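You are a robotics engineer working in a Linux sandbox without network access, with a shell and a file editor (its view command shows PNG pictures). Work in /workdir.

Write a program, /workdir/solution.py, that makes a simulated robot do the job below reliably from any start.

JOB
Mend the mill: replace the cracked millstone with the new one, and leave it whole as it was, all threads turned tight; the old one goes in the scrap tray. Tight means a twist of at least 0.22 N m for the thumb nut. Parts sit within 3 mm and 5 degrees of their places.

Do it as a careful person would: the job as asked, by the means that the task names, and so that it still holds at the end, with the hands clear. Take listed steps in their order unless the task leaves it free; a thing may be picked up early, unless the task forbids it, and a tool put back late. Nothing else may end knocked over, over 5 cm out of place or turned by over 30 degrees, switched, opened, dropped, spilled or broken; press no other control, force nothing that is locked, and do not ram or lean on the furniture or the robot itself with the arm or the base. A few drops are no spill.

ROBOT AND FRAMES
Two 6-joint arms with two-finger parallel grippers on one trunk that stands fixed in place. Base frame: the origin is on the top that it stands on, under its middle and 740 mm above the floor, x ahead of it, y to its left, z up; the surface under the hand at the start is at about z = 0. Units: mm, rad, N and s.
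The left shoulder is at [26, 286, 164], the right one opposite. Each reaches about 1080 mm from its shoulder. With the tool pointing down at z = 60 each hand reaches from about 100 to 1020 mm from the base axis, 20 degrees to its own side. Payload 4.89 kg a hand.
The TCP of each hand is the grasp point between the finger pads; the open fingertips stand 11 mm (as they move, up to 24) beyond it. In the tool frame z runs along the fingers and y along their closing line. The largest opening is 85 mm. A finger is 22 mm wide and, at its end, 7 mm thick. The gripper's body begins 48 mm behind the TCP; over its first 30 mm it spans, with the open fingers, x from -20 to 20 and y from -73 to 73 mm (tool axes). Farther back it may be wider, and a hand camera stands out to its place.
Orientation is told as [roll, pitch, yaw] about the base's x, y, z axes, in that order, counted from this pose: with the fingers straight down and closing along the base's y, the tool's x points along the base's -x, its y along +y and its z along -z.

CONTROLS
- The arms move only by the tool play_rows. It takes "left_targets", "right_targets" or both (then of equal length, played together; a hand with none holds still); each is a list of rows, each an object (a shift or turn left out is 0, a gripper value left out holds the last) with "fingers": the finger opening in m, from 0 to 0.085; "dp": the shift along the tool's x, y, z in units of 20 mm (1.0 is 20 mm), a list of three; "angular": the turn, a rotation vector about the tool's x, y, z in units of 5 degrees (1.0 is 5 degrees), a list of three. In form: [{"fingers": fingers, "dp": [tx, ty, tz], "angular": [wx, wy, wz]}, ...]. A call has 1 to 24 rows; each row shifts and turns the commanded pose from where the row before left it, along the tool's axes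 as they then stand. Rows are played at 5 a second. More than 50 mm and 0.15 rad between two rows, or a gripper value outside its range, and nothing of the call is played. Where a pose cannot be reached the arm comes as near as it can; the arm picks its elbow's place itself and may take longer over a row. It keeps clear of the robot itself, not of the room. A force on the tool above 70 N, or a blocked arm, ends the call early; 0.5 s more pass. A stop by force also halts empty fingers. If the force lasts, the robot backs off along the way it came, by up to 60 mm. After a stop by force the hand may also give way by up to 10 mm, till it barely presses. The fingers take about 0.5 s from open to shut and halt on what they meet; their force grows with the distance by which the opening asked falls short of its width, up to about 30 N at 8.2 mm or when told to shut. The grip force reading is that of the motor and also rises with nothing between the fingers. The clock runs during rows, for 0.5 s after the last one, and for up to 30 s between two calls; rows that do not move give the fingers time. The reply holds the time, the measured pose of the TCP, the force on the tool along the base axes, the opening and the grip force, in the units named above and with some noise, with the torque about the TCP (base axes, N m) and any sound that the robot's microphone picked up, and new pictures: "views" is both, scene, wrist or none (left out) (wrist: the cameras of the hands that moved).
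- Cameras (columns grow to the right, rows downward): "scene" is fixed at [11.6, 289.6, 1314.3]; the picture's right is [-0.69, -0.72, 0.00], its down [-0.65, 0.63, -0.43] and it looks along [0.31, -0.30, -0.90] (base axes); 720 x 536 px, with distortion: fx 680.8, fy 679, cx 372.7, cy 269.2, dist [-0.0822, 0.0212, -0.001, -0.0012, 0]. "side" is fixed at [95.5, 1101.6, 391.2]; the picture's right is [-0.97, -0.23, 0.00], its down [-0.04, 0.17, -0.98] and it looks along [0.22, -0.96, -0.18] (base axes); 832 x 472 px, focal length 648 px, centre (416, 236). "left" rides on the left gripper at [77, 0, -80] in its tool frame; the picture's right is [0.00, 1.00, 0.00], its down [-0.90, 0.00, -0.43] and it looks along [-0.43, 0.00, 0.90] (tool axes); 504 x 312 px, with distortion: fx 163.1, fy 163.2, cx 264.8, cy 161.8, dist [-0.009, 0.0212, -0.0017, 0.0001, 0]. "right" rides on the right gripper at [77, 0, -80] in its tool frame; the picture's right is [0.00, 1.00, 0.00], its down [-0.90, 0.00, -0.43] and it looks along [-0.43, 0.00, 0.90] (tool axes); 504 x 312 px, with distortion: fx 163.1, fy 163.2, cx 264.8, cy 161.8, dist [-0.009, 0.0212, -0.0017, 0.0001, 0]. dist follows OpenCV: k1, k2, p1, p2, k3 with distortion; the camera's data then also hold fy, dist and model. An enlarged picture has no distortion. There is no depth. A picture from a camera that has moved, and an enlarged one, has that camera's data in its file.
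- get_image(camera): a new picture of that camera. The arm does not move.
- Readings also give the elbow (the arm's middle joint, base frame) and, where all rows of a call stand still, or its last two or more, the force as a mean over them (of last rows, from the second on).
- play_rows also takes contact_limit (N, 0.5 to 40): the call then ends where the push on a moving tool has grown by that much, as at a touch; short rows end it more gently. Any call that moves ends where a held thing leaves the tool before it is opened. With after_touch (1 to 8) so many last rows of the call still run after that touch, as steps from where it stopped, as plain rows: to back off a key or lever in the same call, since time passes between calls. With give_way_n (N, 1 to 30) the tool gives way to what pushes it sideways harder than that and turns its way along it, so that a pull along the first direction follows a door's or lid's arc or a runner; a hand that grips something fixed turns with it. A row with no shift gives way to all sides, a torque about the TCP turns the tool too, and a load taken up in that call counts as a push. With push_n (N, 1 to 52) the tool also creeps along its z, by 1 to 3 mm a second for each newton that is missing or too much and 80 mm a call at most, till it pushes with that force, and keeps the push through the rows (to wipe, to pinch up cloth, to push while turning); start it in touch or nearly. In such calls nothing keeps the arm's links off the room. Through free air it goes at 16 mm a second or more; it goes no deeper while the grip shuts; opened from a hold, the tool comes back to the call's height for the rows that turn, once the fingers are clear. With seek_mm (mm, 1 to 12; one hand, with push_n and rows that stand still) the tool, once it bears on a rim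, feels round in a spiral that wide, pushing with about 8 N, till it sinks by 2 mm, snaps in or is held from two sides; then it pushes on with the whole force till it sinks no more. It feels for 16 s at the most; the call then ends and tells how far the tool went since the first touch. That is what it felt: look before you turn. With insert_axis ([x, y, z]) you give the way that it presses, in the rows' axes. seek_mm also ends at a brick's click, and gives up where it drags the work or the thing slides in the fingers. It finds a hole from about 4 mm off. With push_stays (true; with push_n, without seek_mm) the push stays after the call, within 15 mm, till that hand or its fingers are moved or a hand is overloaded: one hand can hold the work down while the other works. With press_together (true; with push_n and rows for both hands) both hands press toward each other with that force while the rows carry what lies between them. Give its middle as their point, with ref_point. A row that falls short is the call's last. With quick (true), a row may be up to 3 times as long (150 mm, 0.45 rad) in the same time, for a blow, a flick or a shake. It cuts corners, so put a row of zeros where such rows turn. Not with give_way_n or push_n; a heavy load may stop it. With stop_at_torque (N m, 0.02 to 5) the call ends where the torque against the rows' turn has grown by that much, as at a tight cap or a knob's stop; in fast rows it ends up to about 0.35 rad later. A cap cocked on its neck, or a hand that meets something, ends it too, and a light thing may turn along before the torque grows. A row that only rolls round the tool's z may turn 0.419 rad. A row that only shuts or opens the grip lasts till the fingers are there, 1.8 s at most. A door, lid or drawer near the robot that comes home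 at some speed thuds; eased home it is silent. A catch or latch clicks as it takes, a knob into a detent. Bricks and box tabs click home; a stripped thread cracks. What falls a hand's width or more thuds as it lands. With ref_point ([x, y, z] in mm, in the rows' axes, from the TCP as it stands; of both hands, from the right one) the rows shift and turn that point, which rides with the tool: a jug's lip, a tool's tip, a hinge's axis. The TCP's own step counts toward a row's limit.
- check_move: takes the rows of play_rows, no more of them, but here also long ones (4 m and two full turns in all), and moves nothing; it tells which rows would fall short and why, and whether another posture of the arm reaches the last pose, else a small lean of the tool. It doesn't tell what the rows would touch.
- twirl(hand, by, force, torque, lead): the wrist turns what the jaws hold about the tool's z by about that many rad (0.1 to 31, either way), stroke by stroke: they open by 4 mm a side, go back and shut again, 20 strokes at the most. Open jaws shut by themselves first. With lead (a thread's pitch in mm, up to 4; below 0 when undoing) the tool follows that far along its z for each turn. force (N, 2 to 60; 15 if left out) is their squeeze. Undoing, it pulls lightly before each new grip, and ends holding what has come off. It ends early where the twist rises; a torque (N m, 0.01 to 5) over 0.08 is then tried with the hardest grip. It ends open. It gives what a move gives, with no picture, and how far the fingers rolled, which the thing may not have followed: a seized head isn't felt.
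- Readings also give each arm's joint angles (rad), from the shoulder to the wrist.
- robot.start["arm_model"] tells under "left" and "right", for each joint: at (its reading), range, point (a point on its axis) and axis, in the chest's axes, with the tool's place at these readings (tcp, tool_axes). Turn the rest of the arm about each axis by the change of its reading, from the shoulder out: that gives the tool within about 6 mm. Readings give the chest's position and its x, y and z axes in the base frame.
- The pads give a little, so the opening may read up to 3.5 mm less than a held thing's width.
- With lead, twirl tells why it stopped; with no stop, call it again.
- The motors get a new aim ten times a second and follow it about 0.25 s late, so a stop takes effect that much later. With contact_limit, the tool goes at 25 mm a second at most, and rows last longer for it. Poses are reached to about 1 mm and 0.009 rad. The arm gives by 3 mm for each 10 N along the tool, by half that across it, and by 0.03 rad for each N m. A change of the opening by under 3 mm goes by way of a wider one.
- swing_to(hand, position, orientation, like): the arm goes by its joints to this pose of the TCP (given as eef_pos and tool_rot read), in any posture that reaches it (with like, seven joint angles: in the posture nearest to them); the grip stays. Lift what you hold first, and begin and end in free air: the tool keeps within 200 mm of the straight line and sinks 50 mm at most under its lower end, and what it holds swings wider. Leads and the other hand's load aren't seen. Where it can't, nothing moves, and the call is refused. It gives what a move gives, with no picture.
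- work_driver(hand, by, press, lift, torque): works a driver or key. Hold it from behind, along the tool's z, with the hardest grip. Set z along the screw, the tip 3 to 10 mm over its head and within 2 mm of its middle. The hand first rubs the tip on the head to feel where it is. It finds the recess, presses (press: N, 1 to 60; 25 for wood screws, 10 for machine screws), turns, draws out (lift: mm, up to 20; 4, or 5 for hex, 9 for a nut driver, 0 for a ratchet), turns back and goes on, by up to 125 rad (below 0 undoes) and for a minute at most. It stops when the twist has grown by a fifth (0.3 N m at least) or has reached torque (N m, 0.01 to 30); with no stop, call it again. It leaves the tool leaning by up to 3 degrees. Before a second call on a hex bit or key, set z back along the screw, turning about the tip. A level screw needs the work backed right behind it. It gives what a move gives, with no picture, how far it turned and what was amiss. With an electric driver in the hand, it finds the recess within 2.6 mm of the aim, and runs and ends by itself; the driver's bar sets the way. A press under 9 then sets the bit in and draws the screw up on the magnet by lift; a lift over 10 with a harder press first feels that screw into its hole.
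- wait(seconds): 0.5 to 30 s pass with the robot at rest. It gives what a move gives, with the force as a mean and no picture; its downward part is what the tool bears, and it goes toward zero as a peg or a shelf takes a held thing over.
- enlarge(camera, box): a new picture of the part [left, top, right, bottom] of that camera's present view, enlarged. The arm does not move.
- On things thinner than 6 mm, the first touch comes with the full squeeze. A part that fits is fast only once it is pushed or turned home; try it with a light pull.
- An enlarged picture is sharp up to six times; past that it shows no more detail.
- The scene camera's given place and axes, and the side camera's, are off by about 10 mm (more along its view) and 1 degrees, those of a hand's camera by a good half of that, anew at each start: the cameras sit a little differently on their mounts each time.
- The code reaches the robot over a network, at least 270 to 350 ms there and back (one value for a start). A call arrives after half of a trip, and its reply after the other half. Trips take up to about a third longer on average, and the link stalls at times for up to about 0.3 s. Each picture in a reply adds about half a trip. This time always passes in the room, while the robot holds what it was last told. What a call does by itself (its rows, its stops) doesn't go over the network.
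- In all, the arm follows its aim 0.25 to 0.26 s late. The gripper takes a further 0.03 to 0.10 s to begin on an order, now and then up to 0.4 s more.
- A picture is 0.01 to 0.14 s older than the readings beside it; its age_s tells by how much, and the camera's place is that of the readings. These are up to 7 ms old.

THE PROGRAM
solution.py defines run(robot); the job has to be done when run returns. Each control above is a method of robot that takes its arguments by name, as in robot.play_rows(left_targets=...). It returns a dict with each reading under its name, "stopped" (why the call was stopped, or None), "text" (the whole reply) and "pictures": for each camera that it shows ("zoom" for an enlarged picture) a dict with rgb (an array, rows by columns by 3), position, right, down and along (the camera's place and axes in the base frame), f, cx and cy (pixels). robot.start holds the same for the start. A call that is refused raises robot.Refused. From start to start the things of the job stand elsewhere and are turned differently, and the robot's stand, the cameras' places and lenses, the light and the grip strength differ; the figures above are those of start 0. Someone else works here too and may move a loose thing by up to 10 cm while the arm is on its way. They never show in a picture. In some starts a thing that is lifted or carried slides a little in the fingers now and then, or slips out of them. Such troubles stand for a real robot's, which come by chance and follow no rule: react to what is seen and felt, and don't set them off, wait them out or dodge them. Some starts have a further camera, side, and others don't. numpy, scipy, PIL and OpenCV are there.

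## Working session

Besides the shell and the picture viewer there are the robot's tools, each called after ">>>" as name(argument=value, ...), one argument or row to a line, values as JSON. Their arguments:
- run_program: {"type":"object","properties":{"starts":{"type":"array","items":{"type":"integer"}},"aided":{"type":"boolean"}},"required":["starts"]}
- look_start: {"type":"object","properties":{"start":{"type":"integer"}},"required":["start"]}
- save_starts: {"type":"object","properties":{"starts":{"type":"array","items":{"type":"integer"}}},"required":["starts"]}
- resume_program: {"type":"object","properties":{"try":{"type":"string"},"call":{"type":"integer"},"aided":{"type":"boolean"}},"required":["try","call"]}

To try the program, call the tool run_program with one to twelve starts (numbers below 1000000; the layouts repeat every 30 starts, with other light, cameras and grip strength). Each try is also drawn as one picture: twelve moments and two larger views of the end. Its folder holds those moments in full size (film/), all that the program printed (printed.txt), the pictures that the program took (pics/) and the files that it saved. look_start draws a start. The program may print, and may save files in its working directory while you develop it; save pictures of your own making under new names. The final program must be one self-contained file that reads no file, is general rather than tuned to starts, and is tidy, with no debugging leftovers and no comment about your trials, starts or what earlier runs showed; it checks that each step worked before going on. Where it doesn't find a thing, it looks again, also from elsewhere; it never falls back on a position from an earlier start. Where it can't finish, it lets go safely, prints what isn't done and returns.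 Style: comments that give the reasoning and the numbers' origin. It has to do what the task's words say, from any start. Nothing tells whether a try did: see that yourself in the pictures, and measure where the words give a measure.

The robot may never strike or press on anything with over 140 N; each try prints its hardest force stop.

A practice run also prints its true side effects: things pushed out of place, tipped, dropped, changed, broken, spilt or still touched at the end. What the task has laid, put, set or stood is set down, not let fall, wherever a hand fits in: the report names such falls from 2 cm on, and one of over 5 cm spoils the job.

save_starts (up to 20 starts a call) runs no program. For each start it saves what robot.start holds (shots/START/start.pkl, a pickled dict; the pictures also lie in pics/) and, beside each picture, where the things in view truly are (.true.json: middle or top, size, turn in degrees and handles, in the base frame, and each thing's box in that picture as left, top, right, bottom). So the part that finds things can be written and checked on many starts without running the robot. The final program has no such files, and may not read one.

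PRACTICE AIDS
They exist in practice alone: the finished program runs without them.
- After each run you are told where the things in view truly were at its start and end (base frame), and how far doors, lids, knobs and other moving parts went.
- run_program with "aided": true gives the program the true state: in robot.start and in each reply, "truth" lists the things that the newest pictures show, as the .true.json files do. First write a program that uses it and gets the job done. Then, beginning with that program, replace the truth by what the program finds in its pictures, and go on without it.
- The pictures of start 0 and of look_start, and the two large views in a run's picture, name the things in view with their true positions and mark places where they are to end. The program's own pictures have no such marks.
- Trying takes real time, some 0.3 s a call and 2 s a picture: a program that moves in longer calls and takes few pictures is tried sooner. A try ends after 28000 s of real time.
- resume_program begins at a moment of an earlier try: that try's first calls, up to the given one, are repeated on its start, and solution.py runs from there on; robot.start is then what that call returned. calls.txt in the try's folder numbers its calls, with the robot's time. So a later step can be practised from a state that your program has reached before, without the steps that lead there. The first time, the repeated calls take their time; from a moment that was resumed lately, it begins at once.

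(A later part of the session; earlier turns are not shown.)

```bash
cd /workdir && cat p1.py
```

```text
"""Mend the mill: swap the cracked millstone for the new one.

The right hand does the work and its camera does the looking. In the order of the leaflet the
thumb nut, the crank and the cracked stone come off; the new stone, the crank and the nut go on.

Units are mm, rad, N and N m. A pose is a 4 x 4 matrix in the base frame. A part's own frame has
its origin where its hole meets its underside, z up along the hole, x along the crank's arm.
"""
from contextlib import suppress
from dataclasses import dataclass, replace
from itertools import product
from typing import Callable

import cv2
import numpy as np
from scipy.ndimage import map_coordinates
from scipy.optimize import least_squares
from scipy.spatial.transform import Rotation

UP = np.array([0.0, 0.0, 1.0])
QUARTER = np.pi / 2


# ---------------------------------------------------------------- geometry

def pose(position=(0, 0, 0), yaw=0.0):
    result = np.eye(4)
    result[:3, :3] = Rotation.from_rotvec(yaw * UP).as_matrix()
    result[:3, 3] = position
    return result


def motion(six):
    """The pose of a shift (first three numbers) and a rotation vector (last three)."""
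    result = pose(six[:3])
    result[:3, :3] = Rotation.from_rotvec(six[3:]).as_matrix()
    return result


def moves_about(point, rotations):
    """A stack of poses that turn about this point."""
    result = np.tile(np.eye(4), (len(rotations), 1, 1))
    result[:, :3, :3], result[:, :3, 3] = rotations.as_matrix(), point - rotations.apply(point)
    return result


def six_of(frame):
    return np.r_[frame[:3, 3], Rotation.from_matrix(frame[:3, :3]).as_rotvec()]


def place(frame, points):
    return points @ frame[:3, :3].T + frame[:3, 3]


def columns_at(frame, columns):
    """Like `place`, for rows that end in a radius."""
    return np.c_[place(frame, columns[:, :3]), columns[:, 3]]


def shifted(frame, by):
    return pose(by) @ frame


def raised(frame, by):
    return shifted(frame, by * UP)


def yaw_of(frame):
    return np.arctan2(frame[1, 0], frame[0, 0])


def tilt_of(frame):
    return np.arccos(np.clip(frame[2, 2], -1, 1))


def unit(vectors):
    return vectors / np.linalg.norm(vectors, axis=-1, keepdims=True).clip(1e-9)


def apart(a, b):
    """The level distance between two poses."""
    return np.linalg.norm(a[:2, 3] - b[:2, 3])


def wrap(angle, period=2 * np.pi):
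    return (angle + period / 2) % period - period / 2


def grid(xs, ys, z=0.0):
    return np.stack(np.meshgrid(xs, ys, [z], indexing="ij"), -1).reshape(-1, 3)


# The tool's axes with the fingers straight down and no yaw; the camera is then on the -x side.
FINGERS_DOWN = np.diag([-1.0, 1.0, -1.0, 1.0])


def hand_at(position, yaw):
    return pose(position, yaw) @ FINGERS_DOWN


# ---------------------------------------------------------------- the parts
# An outline is an array of rows (point on an edge, normal of the wall there). Below z = 3 the wall
# meets the underside, elsewhere a face that looks up. The wall of a hole has `outward` = -1.

def circle(radius, z, count=36, outward=1):
    angle = np.arange(count) * 2 * np.pi / count
    normal = np.stack([np.cos(angle), np.sin(angle), 0 * angle], -1)
    return np.hstack([radius * normal + z * UP, outward * normal])


def line(x0, x1, y, z, count):
    """An edge along x."""
    return np.array([[x, y, z, 0, np.sign(y), 0] for x in np.linspace(x0, x1, count)])


def fourfold(outline):
    turns = [pose(yaw=k * QUARTER) for k in range(4)]
    return np.vstack([np.hstack([place(t, outline[:, :3]), place(t, outline[:, 3:])]) for t in turns])


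def square(half, z, count=8, outward=1):
    return fourfold(line(-0.8 * half, 0.8 * half, half, z, count)) * (1, 1, 1, outward, outward, 1)


def rings(z, *radii):
    return np.vstack([circle(radius, z, 16)[:, :3] for radius in radii])


def ramp(value, low, high):
    return np.clip((value - low) / (high - low), 0, 1)


# Colours are counted with the grey table as (1, 1, 1). Each test gives 0 to 1. Its two limits lie
# between the part's own value and that of the nearest look-alike, both named beside it.

def share(rgb, weights):
    return rgb @ np.array(weights, np.float32) / (rgb.sum(-1) + 0.2)


def brass(rgb):
    return ramp(np.minimum(share(rgb, (1, 0, -1)), share(rgb, (0, 1, -1))), 0.15, 0.25)  # 0.33; wood 0.15


def green(rgb):
    return ramp(np.minimum(share(rgb, (-1, 1, 0)), share(rgb, (0, 1, -1))), 0.02, 0.07)  # 0.12; table 0


def red(rgb):
    return ramp(share(rgb, (1, -2, 1)), 0.12, 0.22)  # 0.3; the mill's wooden base 0.09


def cream(rgb):
    return 1 - ramp(share(rgb, (1, 0, -1)), 0.08, 0.14)  # 0.04; the brown stone 0.16


def brown(rgb):
    return ramp(share(rgb, (1, 0, -1)), 0.07, 0.13) * (1 - red(rgb)) * (1 - brass(rgb))


def lightness(rgb):
    """Logarithmic, so that a stone's ring beats its iron hub (4 to 1) alike in sun and shade."""
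    return np.log(rgb.mean(-1) + 0.05) / np.log(3)


def pale(rgb):
    return ramp(lightness(rgb), -0.6, 0.5)  # the stones 0.1 and 0.45; the mill's base -0.5


def iron(rgb):
    return 1 - ramp(lightness(rgb), -0.7, -0.2)  # -0.9; table 0


def tan(rgb):
    return ramp(brown(rgb) * pale(rgb), 0, 0.5)  # the brown stone and the crank's handle 0.45


def chalky(rgb):
    return cream(rgb) * pale(rgb)


@dataclass(eq=False)
class Part:
    name: str
    colour: Callable
    face: np.ndarray      # points that show the part, however it is turned about its hole
    ground: np.ndarray    # points that show its hole or what lies round it
    outline: np.ndarray
    period: float         # the turn after which it looks the same; 0 for a round part
    radius: float         # how far it extends from its hole
    columns: np.ndarray   # its bulk, as rows (middle of the top, radius)
    marks: np.ndarray = None  # edges that tell its turn
    lobes: np.ndarray = None  # points that have its colour only at the right turn
    stony: bool = False       # told from its ground by lightness rather than by colour
    tone: Callable = None     # what tells it from any background, where its colour alone does not
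    hull: np.ndarray = None   # the upper and lower edges of its coloured body
    stalk: tuple = None       # the round piece that tells up from down: (axis points, radius, colour)
    hold: tuple = None        # the proper grip: (x, height of the fingertips, width)
    round_hold: tuple = None  # the same on a round piece, which the fingers can take from any side
    weight: float = 0.0

    @property
    def top(self):
        return self.face[0, 2]

    @property
    def middle(self):
        return (self.hull[:, :3].min(0) + self.hull[:, :3].max(0)) / 2

    @property
    def turns(self):
        """The turns about its hole that leave it looking the same."""
        return np.arange(0, 2 * np.pi - 0.01, self.period or QUARTER / 2)


# The sizes are measured on the parts. Each hold leaves the fingertips 2 to 3 mm above whatever
# lies under the gripped faces.
NUT = Part("thumb nut", brass, rings(16, 9, 13), rings(16, 27),
           np.vstack([circle(16.5, 16, 48), circle(5.8, 16, 24, -1), circle(16.7, 0, 40)]),
           period=0, radius=17, columns=np.array([[0, 0, 16, 17]]),
           hull=np.vstack([circle(16.7, z, 24) for z in (0, 16)]),
           hold=(0, 2.5, 34), round_hold=(0, 2.5, 34), weight=1.1)
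TURNED_OVER = motion([0, 0, NUT.top, np.pi, 0, 0])  # the nut looks the same like this
HUB = np.vstack([square(19.9, 11.6), square(11.6, 11.6, outward=-1),
                 line(25, 62, 13, 10, 8), line(25, 62, -13, 10, 8)])
CRANK = Part("crank", green, rings(12, 17.5, 19), rings(12, 3, 38),
             np.vstack([HUB, square(20, 0.5), square(11.5, 2, outward=-1)]),
             period=2 * np.pi, radius=94,
             columns=np.array([[0, 0, 12, 25], [32, 0, 10, 14], [54, 0, 10, 14], [80, 0, 58, 13]]),
             marks=HUB, lobes=grid(np.linspace(26, 60, 6), (-8, 0, 8), 11),
             hull=np.vstack([square(half, z, 3, way) for half, way in ((20, 1), (11.5, -1)) for z in (0, 12)]
                            + [line(26, 88, y, z, 6) for y in (-13, 13) for z in (0, 10)]),
             stalk=(np.linspace((80, 0, 20), (80, 0, 52), 5), 11, tan),
             hold=(0, 1, 40), round_hold=(80, 24, 24), weight=1.7)
STONE = dict(face=rings(26, 38, 47), ground=rings(26, 8, 20, 72),
             outline=np.vstack([circle(52, 25.5, 48), circle(33, 26, 36, -1), circle(5.5, 50, 16, -1),
                                square(9.5, 50, 5)]),
             period=QUARTER, radius=52, columns=np.array([[0, 0, 26, 52], [0, 0, 50, 19]]),
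             marks=np.vstack([square(9.5, 50), square(11, 48.5)]), stony=True,
             hull=np.vstack([circle(r, z, 20, way) for r, way in ((52, 1), (33, -1)) for z in (0, 26)]),
             stalk=(np.linspace((0, 0, 28), (0, 0, 36), 3), 19, iron),
             hold=(0, 40.5, 22), round_hold=(0, 28, 38), weight=5.4)
UNDERSIDE = np.vstack([circle(52, 0.5, 48), circle(30, 0, 36, -1), circle(19, 0, 36), circle(8, 0, 16, -1)])
OLD_STONE = Part("cracked millstone", brown, tone=tan, **STONE)
NEW_STONE = Part("new millstone", cream, tone=chalky, **STONE)
TRAY_RIM = fourfold(line(-70, 70, 76, 25, 12))[:, :3]
TRAY = Part("scrap tray", red, rings(25, 68, 77), rings(25, 112, 120),
            np.vstack([square(77.7, 25, 14), square(80.3, 23, 14)]),
            period=QUARTER, radius=110, columns=np.insert(TRAY_RIM, 3, 7, axis=1),
            marks=square(80, 25, 14), lobes=TRAY_RIM)

TIP = 23  # how far the nearly shut fingertips stand beyond the TCP


def grip_on(hold, yaw=0.0, pitch=0.0):
    """The tool's pose in the part's frame.

    Pitched, a pad (22 mm wide) keeps its lower corner at the hold's height and its far corner
    4 mm inside the piece, so that it stays off the table when the piece lies on its side.
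    """
    x, z, width = hold
    sine = abs(np.sin(pitch))
    beyond = np.sign(pitch) * min(8 * sine, width / 2 - 4 - 11 * abs(np.cos(pitch)))
    tips = pose((x, 0, z), yaw) @ motion([beyond, 0, 11 * sine, 0, -pitch, 0])
    return tips @ hand_at(TIP * UP, 0)


# The last resort for a fallen crank: its arm, from the underside or either edge, as (grip, width).
ARM_GRIPS = [(motion([40, 0, 5, roll, 0, 0]) @ hand_at((TIP - 3) * UP, yaw), width)
             for roll, width in ((np.pi, 26), (QUARTER, 10), (-QUARTER, 10)) for yaw in (0, np.pi)]
# And for an upside-down stone: across its ring, which is 26 mm thick, from its +x side, 20 mm deep.
# Coming 0.12 rad steeper than the ring lies keeps the wrist off the table.
RING_GRIPS = [motion([42, 0, 13, 0, QUARTER + 0.12, 0]) @ hand_at((TIP - 10) * UP, yaw)
              for yaw in (QUARTER, -QUARTER)]


# ---------------------------------------------------------------- seeing

class Eye:
    """The hand camera: its pose in the tool frame, its lens, and the colour that grey has in it."""

    def __init__(self, picture, tool):
        camera = pose(picture["position"])
        camera[:3, :3] = np.stack([picture["right"], picture["down"], picture["along"]], 1)
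        self.mount = np.linalg.inv(tool) @ camera
        self.focal = picture["f"]
        self.centre = np.array([picture["cx"], picture["cy"]])
        self.size = np.array(picture["rgb"].shape[1::-1])
        self.grey = np.full(3, 110.0)

    def box(self, tool, points):
        """The part of the camera's picture that holds these points, or None if it has none."""
        local = place(np.linalg.inv(tool @ self.mount), points)
        pixels = local[:, :2] / np.maximum(local[:, 2:], 1) * self.focal + self.centre
        low, high = np.clip(pixels.min(0), 0, self.size), np.clip(pixels.max(0), 0, self.size)
        if (high - low).min() < 8:
            return None
        return [int(value) for value in np.r_[low, high]]


class View:
    """An enlarged (and so undistorted) picture, with the hand's pose and opening at the time."""

    def __init__(self, picture, eye, tool, gap, load=()):
        self.eye, self.tool, self.gap = eye, tool, gap
        self.load = load  # the columns of a held part, in the tool frame; it hides what lies behind
        self.rgb = cv2.GaussianBlur(picture["rgb"].astype(np.float32), (0, 0), 0.8)
        self.focal = picture["f"]
        self.centre = np.array([picture["cx"], picture["cy"]])
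        self.tested = {}

    @property
    def camera(self):
        return self.tool @ self.eye.mount

    def project(self, points, camera=None):
        local = place(np.linalg.inv(self.camera if camera is None else camera), points)
        return local[..., :2] / np.maximum(local[..., 2:], 1) * self.focal + self.centre

    def sees(self, points):
        """Which points lie in the picture and not behind the gripper."""
        pixels = self.project(points)
        inside = ((pixels > 2) & (pixels < np.array(self.rgb.shape[1::-1]) - 3)).all(-1)
        lens = self.eye.mount[:3, 3]
        ray = place(np.linalg.inv(self.tool), points) - lens
        # Follow each ray through the slab that the 22 mm wide fingers fill.
        for x in (12, 0, -12):
            part = (x - lens[0]) / np.minimum(ray[..., 0], -1e-6)
            y, z = abs(lens[1] + part * ray[..., 1]), lens[2] + part * ray[..., 2]
            outer = self.gap / 2 + np.where(z > -6, 11, 32)
            inside &= ~((part < 1) & ((z < -30) | ((z < 25) & (y > self.gap / 2 - 1.5) & (y < outer))))
        for x, y, top, radius in self.load:
            for z in (top, top + 26):
                crossing = lens + ray * ((z - lens[2]) / np.maximum(ray[..., 2], 1e-6))[..., None]
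                inside &= np.linalg.norm(crossing[..., :2] - (x, y), axis=-1) > radius + 4
        return inside

    def edges(self, outline, frames):
        """The outline at each of these poses: its points, the directions across it as the lens
        sees it (outward where it bounds the part), and how far wall and face turn to the lens."""
        frames = np.array(frames)
        turns = frames[:, :3, :3].swapaxes(1, 2)
        points = outline[:, :3] @ turns + frames[:, None, :3, 3]
        walls = outline[:, 3:] @ turns
        faces = np.where(outline[:, 2:3] > 3, 1, -1) * frames[:, None, :3, 2]
        to_lens = unit(self.camera[:3, 3] - points)
        wall, face = (walls * to_lens).sum(-1), (faces * to_lens).sum(-1)
        across = unit(face[..., None] * walls - wall[..., None] * faces) * np.sign(face)[..., None]
        return points, across, wall, face

    def outline_at(self, outline, frames):
        """The outline's points and directions across at each of these poses, and which show."""
        points, across, wall, face = self.edges(outline, frames)
        return points, across, self.sees(points) & ((wall > 0.2) | (face > 0))

    def image(self, test):
        """The picture as a colour test sees it."""
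        if test not in self.tested:
            self.tested[test] = test(self.rgb / self.eye.grey)
        return self.tested[test]

    def sample(self, image, points):
        pixels = self.project(points)
        return map_coordinates(image, [pixels[..., 1], pixels[..., 0]], order=1, mode="nearest")

    def colours(self, points):
        return np.stack([self.sample(self.rgb[..., k], points) for k in range(3)], -1) / self.eye.grey

    def likeness(self, part, places):
        """How much the colours round each place look like the part lying there; nan if unseen."""
        def mean(test, points):
            points = places[:, None] + points
            seen = self.sees(points)
            total = (self.sample(self.image(test), points) * seen).sum(1)
            return np.where(seen.mean(1) > 0.4, total / np.maximum(seen.sum(1), 1), np.nan)

        face = mean(part.colour, part.face)
        if part.stony:
            return face * (mean(lightness, part.face) - mean(lightness, part.ground))
        return face - mean(part.colour, part.ground)

    def contrast(self, points, normals, half):
        """The step in colour across an edge; the root evens out light and dark surfaces."""
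        inner, outer = (np.sqrt(self.colours(points + side * half * normals)) for side in (-1, 1))
        return np.linalg.norm(outer - inner, axis=-1)

    def grain(self, frame):
        """The length that one pixel covers at this pose."""
        return np.linalg.norm(frame[:3, 3] - self.camera[:3, 3]) / self.focal


def best_places(scores, places, count):
    """The `count` best distinct places by the scores of some views, as (score, place), best first.

    The worst view counts. A picture of a part on the leaflet is not at the part's height, so it
    falls on different places from different viewpoints and drops out.
    """
    score = np.nan_to_num(np.fmin.reduce(scores), nan=-9)
    found = []
    for _ in range(count):
        best = score.argmax()
        found.append((score[best], places[best]))
        score[np.linalg.norm(places - places[best], axis=1) < 40] = -9
    return found


def edge_score(view, outline, frames, half):
    """The mean contrast along the outline at each pose. The cap keeps glints from ruling."""
    points, normals, seen = view.outline_at(outline, frames)
    step = 0.3 * np.tanh(view.contrast(points, normals, half) / 0.3)
    return (step * seen).sum(1) / np.maximum(seen.sum(1), 0.3 * len(outline))


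def best_of(view, outline, frames, half):
    return frames[edge_score(view, outline, frames, half).argmax()]


def fit(views, outline, start, slack, reaches=(2.5, 1.5, 1.0, 0.7)):
    """Draw the outline onto the edges in the pictures.

    `slack` says how far the pose may be off, along and about the part's axes. Returns the pose
    and the share of the visible outline that has an edge within half a millimetre or a pixel.
    """
    slack = np.array(slack, float)
    six = np.zeros(6)
    for reach in reaches:
        frame, matches, weights = start @ motion(six), [], np.zeros(0)
        for view in views:
            points, normals, seen = view.outline_at(outline, [frame])
            rows, points, normals = outline[seen[0]], points[seen], normals[seen]
            tangents = np.cross(UP, rows[:, 3:]) @ frame[:3, :3].T
            grain = view.grain(frame)
            offsets = np.linspace(-1.5, 1.5, 31) * max(reach, 2 * grain)
            probes = points[:, None] + offsets[:, None] * normals[:, None]
            step = np.mean([view.contrast(probes + k * grain * tangents[:, None], normals[:, None], grain)
                            for k in (-1.5, 0, 1.5)], axis=0)
            # Only true peaks count; of those, the near and the strong.
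            peaks = (step >= np.roll(step, 1, 1)) & (step >= np.roll(step, -1, 1))
            peaks[:, [0, -1]] = False
            merit = peaks * np.sqrt(step) * np.exp(-(1.5 * offsets / offsets[-1]) ** 2)
            index = np.arange(len(rows)), merit.argmax(1)
            weights = np.r_[weights, ramp(step[index], 0.01, 0.06) * peaks[index]]
            target = view.project(probes[index])
            across = (view.project(probes[index] + tangents) - target)[:, ::-1] * (1, -1)
            matches.append((view, rows[:, :3], target, unit(across) * grain / max(0.5, grain)))

        def misses(trial):
            moved = start @ motion(trial)
            return np.concatenate([((view.project(place(moved, points)) - target) * across).sum(1)
                                   for view, points, target, across in matches])

        def residuals(trial):
            # A Cauchy loss, written out so that the slack terms stay plain squares.
            miss = misses(trial)
            return np.r_[weights * np.sign(miss) * np.sqrt(np.log1p((2 * miss) ** 2)), trial / slack]

        six = least_squares(residuals, six, x_scale=slack, max_nfev=30).x
    hits = (abs(misses(six)) < 1) & (weights > 0.3)
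    return start @ motion(six), hits.sum() / max(len(hits), 0.3 * len(outline))


LEVEL = (5, 5, 0.05, 0.001, 0.001, 0.1)   # slack of a part that lies flat at a known height
UPRIGHT = (5, 5, 5, 0.02, 0.02, 0.01)     # of one that stands upright at any height
FREE = (5, 5, 5, 0.1, 0.1, 0.1)           # of one that may lean
GRIPPED = (4, 0.3, 4, 0.01, 0.1, 0.01)    # of one between the pads: it slides and swings along them


def near(frame, reach, step):
    span = np.arange(-reach, reach + step / 2, step)
    return frame[:3, 3] + grid(span, span)


def pinpoint(view, part, guess, reach, slack=LEVEL):
    """The part's pose within `reach` of the guess: by colour first, then by its edges.

    Returns the pose, its likeness in colour and the share of its outline that was found.
    """
    places = near(guess, reach, 1.5)
    likeness, middle = best_places([view.likeness(part, places)], places, 1)[0]
    frame = pose(middle, yaw_of(guess))
    for spread, step in ((8, 1.0), (4, 0.5)):
        half = max(step, view.grain(frame))
        if part.period:
            frame = best_turn(view, part, frame, 2 * half)
        frame = best_of(view, part.outline, [pose(p, yaw_of(frame)) for p in near(frame, spread, step)], half)
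    if part.period:
        frame = best_turn(view, part, frame, half)
    frame, found = fit([view], part.outline, frame, slack)
    return frame, likeness, found


def best_turn(view, part, frame, half):
    """The part's turn about its hole. A true edge has contrast across it and none along it."""
    frames = [frame @ pose(yaw=yaw) for yaw in np.arange(0, part.period, 0.03)]
    along = np.hstack([part.marks[:, :3], np.cross(UP, part.marks[:, 3:])])
    score = edge_score(view, part.marks, frames, half) - edge_score(view, along, frames, half)
    if part.lobes is not None:
        points = np.array([place(frame, part.lobes) for frame in frames])
        seen = view.sees(points)
        score += 0.2 * (part.colour(view.colours(points)) * seen).sum(1) / (seen.sum(1) + 1)
    return frames[score.argmax()]


def shape_score(view, part, frames, half):
    """How well the part's silhouette at each pose parts its colour from what lies behind it."""
    tone = view.image(part.tone or part.colour)
    points, across, wall, face = view.edges(part.hull, frames)
    hole = (part.hull[:, :2] * part.hull[:, 3:5]).sum(1) < 0
    bounds = (wall * face < 0) & ~(hole & (face < 0))
    seen = view.sees(points)
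    inner, outer = (view.sample(tone, points + side * half * across) for side in (-1, 1))
    score = ((1.3 * inner - outer) * bounds * seen).sum(1) / np.maximum(bounds.sum(1), 1)
    if part.stalk:
        axis, radius, colour = part.stalk
        points = axis @ frames[:, :3, :3].swapaxes(1, 2) + frames[:, None, :3, 3]
        across = unit(np.cross(frames[:, None, :3, 2], view.camera[:3, 3] - points))
        for way in (across, -across):
            inner, outer = (view.sample(view.image(colour), points + (radius + side * half) * way)
                            for side in (-1, 1))
            score += 0.2 * (1.3 * inner - outer).mean(1)
    return score


def climb(views, part, frames, steps):
    """Many poses climb the silhouette's score side by side; the worse half drops out at each step."""
    random, size = np.random.default_rng(0), min(part.radius, 50)

    def scores(frames, half):
        return sum(shape_score(view, part, frames, half) for view in views)

    for step in steps:
        half, count = np.clip(step, 1.5, 6), len(frames)
        score = scores(frames, half)
        for _ in range(8):
            trials = np.tile(frames, (max(1, 256 // count), 1, 1))
            noise = random.normal(size=(len(trials), 6)) * step * random.random((len(trials), 1))
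            trials = trials @ moves_about(part.middle, Rotation.from_rotvec(noise[:, 3:] / size * 1.5))
            trials[:, :3, 3] += noise[:, :3]
            frames, score = np.vstack([frames, trials]), np.r_[score, scores(trials, half)]
            best = score.reshape(-1, count).argmax(0) * count + np.arange(count)
            frames, score = frames[best], score[best]
        frames = frames[np.argsort(-score)[:count // 2]]
    return frames


def lying(views, part, spot):
    """The pose of a part that lies anyhow near this point, and the share of its outline found."""
    random, size = np.random.default_rng(0), min(part.radius, 50)
    turns = Rotation.from_quat(random.normal(size=(1024, 4)))
    # The point may be the part's middle or lie anywhere out to its edges.
    anchors = part.middle + (random.choice(part.hull[:, :3], 1024) - part.middle) * random.random((1024, 1))
    frames = moves_about(np.zeros(3), turns)
    frames[:, :3, 3] = spot - turns.apply(anchors) + random.normal(0, size / 6, (1024, 3))
    frames = climb(views, part, frames, np.geomspace(size / 4, 2, 6))
    # From above, a pose looks much like itself turned over, or mirrored in a level plane.
    mirrored = np.diag([1, 1, -1, 1]) @ frames @ np.diag([1, -1, 1, 1])
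    mirrored[:, 2, 3] += 2 * (frames @ np.r_[part.middle, 1])[:, 2]
    flips = moves_about(part.middle, Rotation.from_quat(np.eye(4)))
    frames = (np.vstack([frames, mirrored])[:, None] @ flips).reshape(-1, 4, 4)

    def rated(outline, start):
        frame, found = fit(views, outline, start, FREE)
        scores = [shape_score(view, part, frame[None], 1.5) + 3 * edge_score(view, outline, [frame], 0.7)
                  for view in views]
        return np.mean(scores) + found, frame, found

    fits = []
    for frame in climb(views, part, frames, np.geomspace(size / 8, 0.7, 4)):
        # The nut's two faces are alike, and so are a stone's in silhouette, unless it stands on edge.
        if part is not CRANK and tilt_of(frame) > (2.0 if part.stony else QUARTER):
            frame = frame @ flips[0]
        if part.stony:
            frame, _ = fit(views, part.hull, frame, FREE, (2.5, 1.5))
            if tilt_of(frame) < 1.1:
                fits.append(rated(UNDERSIDE, frame @ flips[0]))
            frame = best_turn(min(views, key=lambda view: view.tool[:3, 2] @ frame[:3, 2]), part, frame, 1.0)
        fits.append(rated(np.vstack([part.outline, part.hull]), frame))
    return max(fits, key=lambda result: result[0])[1:]


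def in_hand(view, part, guess):
    """The held part's pose in the tool frame, and the share of its outline that was found.

    Between the pads it can only slide along them and swing about their closing line. A swing
    looks much like a slide, so each swing gets its own fit and the sharpest outline wins.
    """
    pivot = pose((part.hold[1] + 5) * UP)
    slides = np.arange(-10, 10.1, 1.0)
    fits = []
    for swing in np.arange(-0.24, 0.25, 0.06):
        frames = [view.tool @ guess @ pivot @ motion([x, 0, z, 0, swing, 0]) @ np.linalg.inv(pivot)
                  for x in slides for z in slides]
        start = best_of(view, part.outline, frames, 1.0)
        fits.append(fit([view], part.outline, start, GRIPPED, (1.5, 1.0, 0.7)))
    frame, found = fits[edge_score(view, part.outline, [frame for frame, _ in fits], 0.5).argmax()]
    return np.linalg.inv(view.tool) @ frame, found
```

```bash
cd /workdir && cat p2.py
```

```text
# ---------------------------------------------------------------- moving

PLAY = 15                # by how much the open fingers are wider than a part
WRIST = slice(-4, None)  # the balls of the hand's bulk that lie behind its force sensor


class Setback(Exception):
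    """A step went wrong in a way that another try may mend."""


class Slip(Setback):
    def __init__(self, part):
        super().__init__(f"the {part.name} slipped out of the fingers")
        self.part = part


class NoGrip(Setback):
    def __init__(self, part):
        super().__init__(f"the {part.name} lies where the fingers cannot take it")


class Stuck(Exception):
    """The job cannot go on."""


class Hand:
    """One arm. Its rows count from the commanded pose, which is therefore kept here as `aim`."""

    def __init__(self, robot, side):
        self.robot, self.side = robot, side
        self.reply = robot.start
        self.aim = self.pose
        self.base = np.array(robot.start["arm_model"][side]["point"][0][:2])
        self.held = None  # the part between the fingers
        self.width = 0.0  # and its width there

    def read(self, name):
        return np.array(self.reply[f"{self.side}_{name}"])

    @property
    def pose(self):
        result = pose(self.read("eef_pos"))
        result[:3, :3] = Rotation.from_euler("xyz", self.read("tool_rot")).as_matrix()
        return result @ FINGERS_DOWN

    @property
    def gap(self):
        return float(self.read("finger_gap"))

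    @property
    def wrist(self):
        return self.read("joint angles")[6]

    def yaw_for(self, position, wrist=0.0):
        """The hand's yaw at this position with the wrist at that angle.

        The arm's plane passes 134 mm beside the TCP, so it trails the bearing from the base.
        """
        dx, dy = position[:2] - self.base
        return np.arctan2(dy, dx) - np.arcsin(min(1, 134 / np.hypot(dx, dy))) - wrist

    def bulk(self, tool, gap):
        """The hand as balls (middle, radius), from the fingertips to the forearm's end.

        By the arm's model the last link ends 242 mm behind the TCP. From there the wrist goes
        100 mm on at right angles within the arm's plane, then 127 mm out to the right.
        """
        finger = np.array([[-7, gap / 2 + 4, TIP - 4, 4], [7, gap / 2 + 4, TIP - 4, 4],
                           [0, gap / 2 + 8, 0, 12], [0, 0.3 * gap + 25, -35, 20]])
        body = [[0, 0, -90, 45], [77, 0, -90, 35], [0, 0, -170, 50], [0, 0, -242, 60]]
        balls = columns_at(tool, np.vstack([finger, finger * (1, -1, 1, 1), body]))
        left = pose(yaw=self.yaw_for(balls[-1]))[:3, 1]
        bend = balls[-1, :3] + 100 * unit(np.cross(left, tool[:3, 2]))
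        return np.vstack([balls, np.r_[bend, 70], np.r_[bend - 127 * left, 75]])

    def path(self, start, goal, step, turn):
        """Poses on the straight way to the goal, turning so that the wrist keeps off its stops."""
        yaws = [self.yaw_for(end[:3, 3]) + wrap(yaw_of(end @ FINGERS_DOWN) - self.yaw_for(end[:3, 3]))
                for end in (start, goal)]
        spin, shift = yaws[1] - yaws[0], goal[:3, 3] - start[:3, 3]
        lean = Rotation.from_matrix((pose(yaw=-spin) @ goal)[:3, :3] @ start[:3, :3].T).as_rotvec()
        count = int(max(np.linalg.norm(shift) / step, (abs(spin) + np.linalg.norm(lean)) / turn)) + 1
        poses = []
        for k in np.arange(1, count + 1) / count:
            frame = pose(yaw=k * spin) @ motion(np.r_[0, 0, 0, k * lean]) @ start
            frame[:3, 3] = start[:3, 3] + k * shift
            poses.append(frame)
        return poses

    def rows(self, poses):
        """In the robot's units of 20 mm and 5 degrees."""
        steps = [np.linalg.inv(a) @ b for a, b in zip([self.aim] + poses, poses)]
        return [{"dp": (step[:3, 3] / 20).tolist(),
                 "angular": (Rotation.from_matrix(step[:3, :3]).as_rotvec(degrees=True) / 5).tolist()}
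                for step in steps]

    def reaches(self, *goals):
        poses = []
        for goal in goals:
            poses += self.path(poses[-1] if poses else self.aim, goal, 150, 0.7)
        reply = self.robot.check_move(**{f"{self.side}_targets": self.rows(poses)[:24]})
        return "fall short" not in reply["text"]

    def follow(self, poses, fingers=None, **limit):
        """Play the poses. True if the limit on force or twist ended the move early."""
        for first in range(0, len(poses), 24):
            batch = poses[first:first + 24]
            rows, start = self.rows(batch), self.aim
            if fingers is not None:
                rows[0]["fingers"] = fingers / 1000
            self.reply = self.robot.play_rows(**{f"{self.side}_targets": rows}, **limit)
            stopped, short = self.reply["stopped"], "out of reach" in self.reply["text"]
            if not stopped and not short:
                self.aim = batch[-1]
            elif "row's line" in (stopped or ""):
                self.aim = self.nearest_on([start] + batch)
            else:
                self.aim = self.pose
            # The pads give by up to 3.5 mm; a gap well below that is an empty hand.
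            if self.held and (self.gap < self.width - 8 or "left the tool" in (stopped or "")):
                lost, self.held = self.held, None
                raise Slip(lost)
            if stopped and not limit:
                raise Setback(f"the arm was stopped ({stopped})")
            if stopped:
                return True
            if short:
                raise Setback("the arm cannot reach that far")
        return False

    def nearest_on(self, poses):
        """The pose on this way that the hand has come to; a turn counts by the fingers' travel."""
        fine = [a @ motion(k * six_of(np.linalg.inv(a) @ b))
                for a, b in zip(poses, poses[1:]) for k in np.linspace(0, 1, 40)]
        back = np.linalg.inv(self.pose)
        return min(fine, key=lambda frame: np.linalg.norm(six_of(back @ frame) * (1, 1, 1, 50, 50, 50)))

    def move(self, goal, step=40, fingers=None):
        """A row may hold 50 mm and 0.15 rad."""
        self.follow(self.path(self.aim, goal, step, 0.14), fingers)

    def rise_to(self, height):
        """Straight up; at the edge of the arm's reach, up and toward its base."""
        goal = raised(self.aim, max(0, height - self.aim[2, 3]))
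        if not self.reaches(goal):
            goal = shifted(goal, 60 * unit(np.r_[self.base - goal[:2, 3], 0]))
        self.move(goal, step=25)

    def withdraw(self):
        """Draw the fingers back along their length, as far as the arm can."""
        with suppress(Setback):
            self.move(self.aim @ pose(-25 * UP), step=10)

    def feel(self, by, step=5, limit=5, along=UP):
        """Go up or down by so much, ready to stop at a touch. True if something was met.

        The stop comes 0.25 s late and the arm gives 3 N for each mm, so short rows touch gently.
        """
        goal = shifted(self.aim, by * along)
        return self.follow(self.path(self.aim, goal, step, 0.14), contact_limit=limit)

    def roll(self, angle, rise=0.0, rate=0.41, **limit):
        """Turn about the fingers' own axis, anticlockwise from above; such a row may hold 0.419 rad."""
        count = int(abs(angle) / rate) + 1
        poses = [self.aim @ pose(-k * rise * UP, -k * angle) for k in np.arange(1, count + 1) / count]
        return self.follow(poses, **limit)

    def settle(self, goal, within=0.8):
        """Go there exactly: the arm stops up to 3 mm short, but its reading is good to 0.1 mm."""
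        self.move(goal, step=20)
        for _ in range(3):
            miss = six_of(np.linalg.inv(self.pose) @ goal)
            if np.linalg.norm(miss * (1, 1, 0.3, 50, 50, 20)) < within:
                break
            self.move(self.aim @ motion(0.8 * miss))

    def rest(self):
        """Stand still; returns the mean force on the tool."""
        self.follow([self.aim] * 3)
        return self.read("mean force")

    def open(self, width):
        """Open the fingers round something of this width."""
        self.held = None
        self.follow([self.aim], fingers=width + PLAY)

    def grip(self, part, width):
        """Meet the part softly, at a third of the full squeeze, and only then shut."""
        self.follow([self.aim], fingers=width - 3)
        self.follow([self.aim], fingers=0)
        gap = self.gap
        if not -4.5 < gap - width < 3:
            self.open(width)
            raise Setback(f"the fingers shut to {gap:.0f} mm, which is not the {part.name}")
        self.held, self.width = part, width
```

```bash
cd /workdir && sed -n 1,430p p3.py
```

```text
# ---------------------------------------------------------------- the job

# Heights of the undersides in the whole mill, measured over the table.
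SEAT = {OLD_STONE: 46, NEW_STONE: 46, CRANK: 84, NUT: 96}
SAG = motion([0, 0, 2.5, 0, 0.14, 0])  # without the nut the crank hangs by 8 degrees
SPINDLE_TIP = 112
THREAD_TOP = 104           # where the loose nut rests on the thread
LEAD = 1.25 / (2 * np.pi)  # the thread's rise per rad: 8 mm in six turns and a half
# The bare mill as columns: the wooden base with its corners, the pan, the bedstone, the spindle.
MILL = np.array([[x, y, 20, 32] for x in (-58, 58) for y in (-58, 58)]
                + [[0, 0, 20, 90], [0, 0, 42, 81], [0, 0, 46, 53], [0, 0, SPINDLE_TIP, 6]])
LEAFLET_FOOT = 120         # it stands like a roof at least so far behind the spindle, before a wall
LEAFLET_SLOPE = 265 / 96
MAST_ROOM = 80             # nearer to the robot's mast than this, the hand cannot work
BASE_ROOM = 120            # the same for an arm's base
TRAY_FLOOR = 4
WRIST_END = 2.8     # the joint's stop is at 3.05 rad
STROKE = 2 * WRIST_END
TIGHT = 0.28        # the 0.22 N m asked for, plus twice the reading's noise
FIRM = 0.38         # the twist aimed at; the pads slip near 0.55 N m

LOW = 40       # a carried part's underside clears the tray's rim and the small things on the table
SWING = 30     # by how much lower a part may swing in a makeshift grip
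TRAVEL = 195   # TCP height at which the empty hand clears even a stone that leans on the spindle
HOVER = 105    # TCP height over a part's underside for a close look; a held stone is then at LOW
MOST_LEAN = {1: 0.65, -1: 0.95}  # of the hand at the table, with its camera on the low or the high side
# Two sets of poses for a wide look, high over the leaflets. Either shows the whole table.
LOOKOUTS = [(hand_at((230, -150, 400), 0), hand_at((230, 100, 400), 0)),
            (hand_at((200, 0, 380), QUARTER), hand_at((380, -300, 400), -0.8), hand_at((380, 200, 400), 0.8))]
TABLE = (np.arange(0, 560, 5.0), np.arange(-600, 440, 5.0))


def as_map(values):
    """Values for the table's cells, in its rows and columns."""
    return values.reshape(len(TABLE[0]), -1)


def table_grey(views):
    """The commonest colour in front of the robot is the table's."""
    cells = grid(np.arange(60, 400, 5.0), np.arange(-300, 300, 5.0))
    rgb = np.vstack([view.colours(cells[view.sees(cells)]) * view.eye.grey for view in views]) + 1
    hue = rgb / rgb.sum(1, keepdims=True)
    alike = np.ones(len(rgb), bool)
    for _ in range(3):
        distance = np.linalg.norm(hue - np.median(hue[alike], 0), axis=1)
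        alike = distance < np.median(distance)
    return np.median(rgb[alike], 0)


def mill_spots(views):
    """Likely poses of the nut on the mill, best first: only there is brass amid the crank's green.

    Before the camera is calibrated two views may disagree by 12 mm, so each gets a cell of play.
    """
    cells, collar = grid(*TABLE, SEAT[NUT]), replace(CRANK, face=rings(0, 24, 32, 42), ground=rings(0, 110))
    scores = []
    for view in views:  # the crank fills a third of that collar
        score = np.minimum(view.likeness(NUT, cells), 3 * view.likeness(collar, cells))
        shifts = [np.roll(as_map(score), by, (0, 1)) for by in product((-1, 0, 1), repeat=2)]
        scores.append(np.fmax.reduce(shifts).ravel())
    return [pose(spot) for score, spot in best_places(scores, cells, 3) if score > 0.15]


def lean_of(tool):
    return tilt_of(tool @ FINGERS_DOWN)


def heading_of(tool):
    return yaw_of(tool @ FINGERS_DOWN)


def upright_over(tool):
    return hand_at((*tool[:2, 3], max(tool[2, 3] + 30, TRAVEL)), heading_of(tool))


class Job:
    def __init__(self, robot):
        self.robot = robot
        self.hand, self.left = Hand(robot, "right"), Hand(robot, "left")
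        self.eye = Eye(robot.start["pictures"]["right"], self.hand.pose)
        self.seen = {}       # the last known pose of each part
        self.unsure = set()  # parts that may have fallen or been knocked, and lie anyhow
        self.survey = []     # the latest wide views
        self.blocked = []    # places on the table where setting down has gone wrong
        self.mill = None     # on the spindle's axis at table height, x along the crank
        self.grip = None     # the held part's pose in the tool frame
        self.askew = False   # whether that is a makeshift grip on a part that lay askew
        self.missed = []     # tool poses at which a grip has failed since the last good one
        self.nut_bias = 0.0  # by how much the camera reads the nut too high

    def seat(self, part):
        return raised(self.mill, SEAT[part])

    def on_spindle(self, frame):
        return apart(frame, self.mill) < 6

    def in_field(self, points):
        """Which points the hand can work at. The leaflet has pictures of all the parts, and the
        robot is as grey as a stone, so what seems to lie on either does not count."""
        inside = points[..., 0] < self.mill[0, 3] + LEAFLET_FOOT + 20
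        for middle, radius in ((0, MAST_ROOM), (self.hand.base, BASE_ROOM), (self.left.base, BASE_ROOM)):
            inside &= np.linalg.norm(points[..., :2] - middle, axis=-1) > radius
        return inside

    # ------------------------------------------------------------ keeping clear

    def skyline(self, points, radius, without=None):
        """The height of the tallest known thing within this distance of each point."""
        if self.mill is None:
            return np.zeros(points.shape[:-1])
        columns = [columns_at(self.mill, MILL)]
        for part, frame in self.seen.items():
            if part not in (without, self.hand.held):
                columns.append(columns_at(frame, part.columns))
                # Leaning, a column's edge rises; upside down, its foot is on top.
                columns[-1][:, 2] += part.columns[:, 3] * np.sin(tilt_of(frame))
                columns[-1][:, 2] += part.top * max(0, -frame[2, 2])
        columns = np.vstack(columns)
        gaps = np.linalg.norm(points[..., None, :2] - columns[:, :2], axis=-1) - columns[:, 3]
        tops = np.where(gaps < np.expand_dims(radius, -1), columns[:, 2], 0).max(-1)
        behind = points[..., 0] + radius - self.mill[0, 3] - LEAFLET_FOOT
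        return np.maximum(tops, behind * LEAFLET_SLOPE)

    def room(self, tool, gap=85, margin=15, without=None, which=slice(None)):
        """How far the hand is above all known things within the margin round it."""
        balls = self.hand.bulk(tool, gap)[which]
        return (balls[:, 2] - balls[:, 3] - self.skyline(balls[:, :3], balls[:, 3] + margin, without)).min()

    def awkwardness(self, tool, width, part):
        """Room for the fingers counts most, then an upright hand, then a camera that stands
        toward the robot and so away from the leaflet."""
        crowding = sum(max(0, -self.room(tool, gap, margin, part))
                       for gap, margin in ((width, 0), (width + PLAY, 3)))
        return 0.05 * crowding + lean_of(tool) + 0.02 * abs(heading_of(tool))

    def way_to(self, goal):
        """Up, across and down. A load stays as low as it safely can, in case it slips."""
        hand, start = self.hand, self.hand.aim
        if apart(start, goal) < 30 and np.linalg.norm(six_of(np.linalg.inv(start) @ goal)[3:]) < 0.3:
            return hand.path(start, goal, 30, 0.14)
        across = [start] + hand.path(start, goal, 22 if hand.held else 45, 0.14)
        needs = []
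        for tool in across:
            if hand.held:
                load = place(tool @ self.grip, np.vstack([hand.held.hull[:, :3], np.zeros(3)]))
                lack = np.maximum(LOW, self.skyline(load, 18) + 10) + SWING * self.askew - load[:, 2]
                needs.append(tool[2, 3] + max(lack.max(), 10 - self.room(tool, hand.width)))
            else:
                needs.append(max(TRAVEL, tool[2, 3] + 20 - self.room(tool, margin=25)))
        for k, tool in enumerate(across):  # climb to each need at a slope of 2
            need = max(need - 2 * apart(tool, other) for need, other in zip(needs, across))
            across[k] = raised(tool, max(0, need - tool[2, 3]))
        way = []
        for a, b in zip([start] + across, across + [goal]):
            if np.abs(a - b).max() > 1e-3:
                way += hand.path(a, b, 45 if apart(a, b) > 1 or not hand.held else 25, 0.145)
        return way

    def can_go(self, goal, *beyond):
        """Whether the goal and the poses beyond it are in reach, with the wrist clear of all things."""
        clear = all(self.room(tool, margin=0, which=WRIST) > 0 for tool in (goal, *beyond))
        return clear and self.hand.reaches(*self.way_to(goal)[3::4], goal, *beyond)

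    def go_to(self, goal, *beyond):
        """Go to the goal if that can be done; tells whether it can."""
        possible = self.can_go(goal, *beyond)
        if possible:
            self.hand.follow(self.way_to(goal), None if self.hand.held else 85)
        return possible

    def straighten(self):
        """Up and upright in one: leaning, the wrist would meet the robot on many a way."""
        if lean_of(self.hand.aim) > 0.2:
            self.hand.move(upright_over(self.hand.aim), step=25)

    # ------------------------------------------------------------ looking

    def view(self, points):
        hand = self.hand
        box = self.eye.box(hand.pose, points) or [0, 0, *map(int, self.eye.size)]
        picture = self.robot.enlarge(camera="right", box=box)["pictures"]["zoom"]
        load = columns_at(self.grip, hand.held.columns) if hand.held else ()
        return View(picture, self.eye, hand.pose, hand.gap, load)

    def look_at(self, frame, radius, height):
        return self.view(np.vstack([frame[:3, 3] + circle(radius, z)[:, :3] for z in (0, height)]))

    def look_out(self, lookouts):
        cells = grid(*(axis[::8] for axis in TABLE))
        self.survey = [self.view(cells) for lookout in lookouts if self.go_to(lookout)]

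    def spots(self, views, part, places):
        """Likely poses of the part. Lying anyhow, it may show only as a patch of its colour."""
        places = places[self.in_field(places)]
        covered = self.skyline(places, 0, part) > 40
        on_mill, on_table = places[covered], places[~covered]
        searches = [(part, on_table)]
        if part in self.unsure:
            patch = replace(part, face=rings(part.top, 4), ground=rings(part.top, 1.4 * part.radius))
            anywhere = np.vstack([on_table + z * UP for z in (0, 12, 24)]
                                 + [on_mill + z * UP for z in range(32, SPINDLE_TIP + 1, 8)])
            searches = [(part, anywhere), (patch, anywhere)]
            if part.stony:  # it may stand on its rim
                searches.append((patch, on_table + 60 * UP))
        ranks = zip(*(best_places([view.likeness(pattern, where) for view in views], where, 3)
                      for pattern, where in searches if views))
        return [pose(spot) for rank in ranks for likeness, spot in rank if likeness > 0.25]

    def sightings(self, part, fresh=False):
        """Likely poses of the part on the whole table: by the latest wide views, then by new ones."""
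        if not fresh:
            yield from self.spots(self.survey, part, grid(*TABLE))
        for lookouts in LOOKOUTS:
            self.look_out(lookouts)
            yield from self.spots(self.survey, part, grid(*TABLE))

    def guesses(self, part):
        """Where to look for the part: where it was, then round about that, then anywhere."""
        last = self.seen[part]
        if part not in self.unsure:
            yield last
        # Someone may have moved it by 100 mm, and what falls may roll. Two views tell its height.
        views, x, around = [], np.clip(last[0, 3], 220, self.mill[0, 3] + 30), pose((*last[:2, 3], 0))
        for y in last[1, 3] + np.array([-70, 70]):
            if any(self.go_to(hand_at((x, y, 280), yaw)) for yaw in (0, 0.8, -0.8)):
                views.append(self.look_at(around, 230 + part.radius / 2, 100))
        yield from self.spots(views, part, near(around, 220, 6))
        yield from self.sightings(part, fresh=True)

    def hover(self, frame, height, yaws):
        """Bring the hand over this pose, at the first of these yaws that is in reach."""
        for yaw in yaws:
            tool = hand_at((*frame[:2, 3], height), yaw)
            if self.go_to(raised(tool, max(0, 8 - self.room(tool)))):
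                return True
        return False

    def examine(self, part, guess):
        """The exact pose of a part that lies flat near the guess, or None. It counts once two
        looks agree on it, since someone may be moving it."""
        for _ in range(5):
            yaws = sorted(wrap(yaw_of(guess) + part.turns), key=abs) + [0, 0.8, -0.8]
            if not self.hover(guess, guess[2, 3] + HOVER, yaws):
                return None
            view = self.look_at(guess, 65 if part is CRANK else part.radius + 18, part.top)
            frame, likeness, found = pinpoint(view, part, guess, 24)
            if likeness < 0.35:
                return None
            if apart(frame, guess) < 4:  # a stone at the wrong height shows a third of its outline
                return frame if found > 0.48 or part is TRAY else None
            guess = frame
        return None

    def examine_fallen(self, part, guess):
        """The pose of a part that lies anyhow near the guess, or None, from three sides."""
        for _ in range(2):
            height = max(TRAVEL, guess[2, 3] + HOVER + 30)
            views = [self.look_at(guess, 1.3 * part.radius + 25, 2 * part.top)
                     for yaw in (-QUARTER, 0, QUARTER)
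                     if self.hover(guess, height, (yaw, yaw + 0.7, yaw - 0.7))]
            if len(views) < 2:
                return None
            frame, found = lying(views, part, guess[:3, 3] + part.top * UP)
            middle = place(frame, part.middle)
            shape = np.mean([shape_score(view, part, frame[None], 1.5) for view in views])
            if shape < 0.4 or not self.in_field(middle):
                return None
            if shape + found > 1.25:  # each is about 0.7 at the part's true pose and 0.5 at a wrong one
                floor = min((0, TRAY_FLOOR, SEAT[part]), key=lambda z: abs(z - frame[2, 3]))
                if tilt_of(frame) > 0.08 or abs(frame[2, 3] - floor) > 3:
                    return frame
                flat = pose((*frame[:2, 3], floor), yaw_of(frame))
                closer = self.examine(part, flat)
                return flat if closer is None else closer
            guess = pose(middle - part.top * UP)  # perhaps the views missed a piece of it
        return None

    def locate(self, part):
        for guess in self.guesses(part):
            frame = (self.examine_fallen if part in self.unsure else self.examine)(part, guess)
            if frame is not None:
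                if part is NUT and frame[:3, 2] @ self.seen[NUT][:3, 2] < -0.5:
                    frame = frame @ TURNED_OVER  # no look tells its faces apart, so it is as it was left
                self.seen[part] = frame
                return frame
        if part is not TRAY:
            self.unsure.add(part)
        raise Setback(f"the {part.name} is nowhere to be seen")

    def check_grip(self):
        """See how the held part sits between the fingers; it may have slid."""
        part = self.hand.held
        view = self.look_at(self.hand.pose @ self.grip, min(part.radius, 46) + 16, part.top)
        view.load = ()
        grip, found = in_hand(view, part, self.grip)
        if found > 0.55:
            self.grip = grip

    def nut_height(self, expected):
        """The height of the nut on the spindle, seen slantwise from between the open fingers."""
        guess = raised(self.mill, expected)
        view = self.look_at(guess, 26, NUT.top)
        frame = best_of(view, NUT.outline, [raised(guess, z) for z in np.arange(-9, 9, 0.4)], 0.5)
        frame, found = fit([view], NUT.outline, frame, (0.02, 0.02, 3, 0.001, 0.001, 0.001), (1.0, 0.7))
        if found < 0.4:
            self.unsure.add(NUT)
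            raise Setback("the thumb nut is not square on the spindle")
        self.seen[NUT] = raised(self.mill, frame[2, 3] - self.nut_bias)
        return self.seen[NUT][2, 3]

    def crank_turn(self, views, axis):
        """The yaw of the crank under the seated nut."""
        crank = best_turn(views[0], CRANK, pose((*axis, SEAT[CRANK])), 1.0)
        uncovered = HUB[np.abs(HUB[:, :2]).max(1) > NUT.radius]
        return yaw_of(fit(views, uncovered, crank, (0.3, 0.3, 0.3, 0.001, 0.001, 0.1))[0])

    # ------------------------------------------------------------ carrying

    def grips_for(self, part, frame):
        """Ways to take the part, best first, as (the tool's pose on it, width, makeshift or not).

        A part that leans far is taken by a round piece with the hand pitched, so that the hand
        leans one way as it takes the part and the other way as it stands it up. Costs are in rad.
        """
        ways = [(0.1 * (turn > 0 and part is CRANK), grip_on(part.hold, turn), part.hold[2], False)
                for turn in ((0, np.pi) if part is CRANK else part.turns)]
        downhill, tilt = np.arctan2(-frame[2, 1], -frame[2, 0]), tilt_of(frame)
        turns, pitches = np.arange(-8, 8) * np.pi / 8, np.arange(0.05, np.clip(tilt + 0.2, 0.7, 2), 0.3)
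        for turn, pitch, side in product(turns, pitches, (1, -1)):
            grip = grip_on(part.round_hold, downhill + turn + QUARTER * (1 - side), side * pitch)
            may_topple = pitch - MOST_LEAN[side] > 0.65  # the crank tips over at 0.85 rad
            cost = 0.35 + 0.6 * pitch + 0.5 * abs(turn) * np.sin(tilt) + may_topple
            ways.append((cost, grip, part.round_hold[2], True))
        if part is CRANK:
            ways += [(2, grip, width, True) for grip, width in ARM_GRIPS]
        if part is NUT and tilt > 2.3:  # upside down: the hand's whole swing first stands it on its rim
            ways = [(0, TURNED_OVER @ grip_on(NUT.hold, turn, side * lean), NUT.hold[2], True)
                    for turn in turns for side, lean in MOST_LEAN.items()]
        ways = [way for way in ways if lean_of(frame @ way[1]) < 1.05]
        if part.stony and tilt > 2.3:  # upside down it leans on its hub, with one side of its ring raised
            ways = [(0, pose(yaw=downhill + np.pi + turn) @ grip, part.top, True)
                    for turn in np.linspace(-1.2, 1.2, 9) for grip in RING_GRIPS]
            ways = [way for way in ways if self.room(frame @ way[1], part.top + PLAY, 0, part) > 0]

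        def total(way):
            tool = frame @ way[1]
            misses = sum(abs(tool[:3, 1] @ miss[:3, 1]) > 0.9 for miss in self.missed
                         if np.linalg.norm(tool[:3, 3] - miss[:3, 3]) < 20)
            return way[0] + self.awkwardness(tool, way[2], part) + 0.8 * misses

        return [way[1:] for way in sorted(ways, key=total)]

    def close_in(self, part, grasp, width, within=4):
        """From above, bring the open fingers before the part and slide them in beside it."""
        hand, ready = self.hand, grasp @ pose(-22 * UP)
        self.unsure.add(part)
        hand.open(width)
        if not hand.feel(ready[2, 3] - hand.aim[2, 3]):
            hand.settle(ready)
            if hand.feel(22, along=grasp[:3, 2]):
                hand.move(hand.aim @ pose(-2 * UP))  # the fingertips advance as they shut
        if np.linalg.norm(hand.pose[:3, 3] - grasp[:3, 3]) > within:
            raise Setback(f"the fingers met something over the {part.name}")

    def take(self, part, grip, width, askew=False):
        self.hand.grip(part, width)
        self.grip, self.askew, self.missed = np.linalg.inv(grip), askew, []
        self.unsure.add(part)

    def approach(self, part, frame):
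        """The best of those ways that is in reach, led by the pose to come down from; or None."""
        for grip, width, askew in self.grips_for(part, frame):
            grasp = frame @ grip
            ready = grasp @ pose(-22 * UP)
            above = raised(ready, max(frame[2, 3] + HOVER - ready[2, 3], 8 - self.room(ready), 15))
            if self.can_go(above, ready, grasp, upright_over(grasp)):
                return above, grip, width, askew
        return None

    def pick(self, part, frame):
        self.unsure.add(part)
        way = self.approach(part, frame)
        if way is None and part.stony and tilt_of(frame) > 2.3 and self.topple(part, frame):
            frame = self.locate(part)
            way = self.approach(part, frame)
        if way is None:
            raise NoGrip(part)
        above, grip, width, askew = way
        self.hand.follow(self.way_to(above), 85)
        self.missed.append(frame @ grip)
        self.close_in(part, frame @ grip, width, 9 if askew else 5)
        self.take(part, grip, width, askew)
        self.lift()

    def topple(self, part, frame):
        """Upside down, a stone stands on its hub (50 mm high, 22 square) or leans over one of the hub's
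        edges by 0.52 rad. Press it over so that the hand can get at its raised side, if it can be done."""
        hand = self.hand
        foot = place(frame, 50 * UP) - 11 * np.sin(tilt_of(frame)) * UP
        level = pose(foot) @ motion([0, 0, 50, np.pi, 0, 0])
        for turn in (2, 1, 3, 0):
            way = place(pose(yaw=turn * QUARTER), unit(frame[:3, 2] * (-1, -1, 0)))
            tip_over = Rotation.from_rotvec([0.52 * np.cross(UP, way)])
            leaning = moves_about(foot + 11 * way, tip_over)[0] @ level
            if self.skyline(foot + 60 * way, 15, part) > foot[2] + 8 or not self.approach(part, leaning):
                continue
            # The fingertips follow a spot on the ring; straight down, their friction would lock it.
            first, *rest = (place(at, 41 * unit(way @ at[:3, :3] * (1, 1, 0))) + TIP * UP
                            for at in (frame, level, leaning))
            if self.go_to(hand_at(first + 15 * UP, wrap(np.arctan2(way[1], way[0]) + QUARTER, np.pi))):
                hand.follow([hand.aim], fingers=0)
                hand.feel(-25, step=3, limit=4)
                for goal in rest:
                    by = goal - hand.aim[:3, 3]
                    hand.feel(np.linalg.norm(by), step=3, limit=15, along=unit(by))
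                hand.rise_to(TRAVEL)
                return True
        return False

    def lift(self):
        """Off the spindle warily, since a part that leans may bind on it."""
        hand, part, load = self.hand, self.hand.held, self.hand.pose @ self.grip
        rise = SPINDLE_TIP + 8 - load[2, 3] + min(part.radius, 52) * np.sin(tilt_of(load))
        if apart(load, self.mill) < 60 and rise > 0 and hand.feel(rise, limit=part.weight + 12):
            raise Setback(f"the {part.name} binds on the spindle")
        if lean_of(hand.aim) > 0.9:
            hand.move(raised(hand.aim, 30), step=15)  # over the tray's rim
            self.straighten()
```

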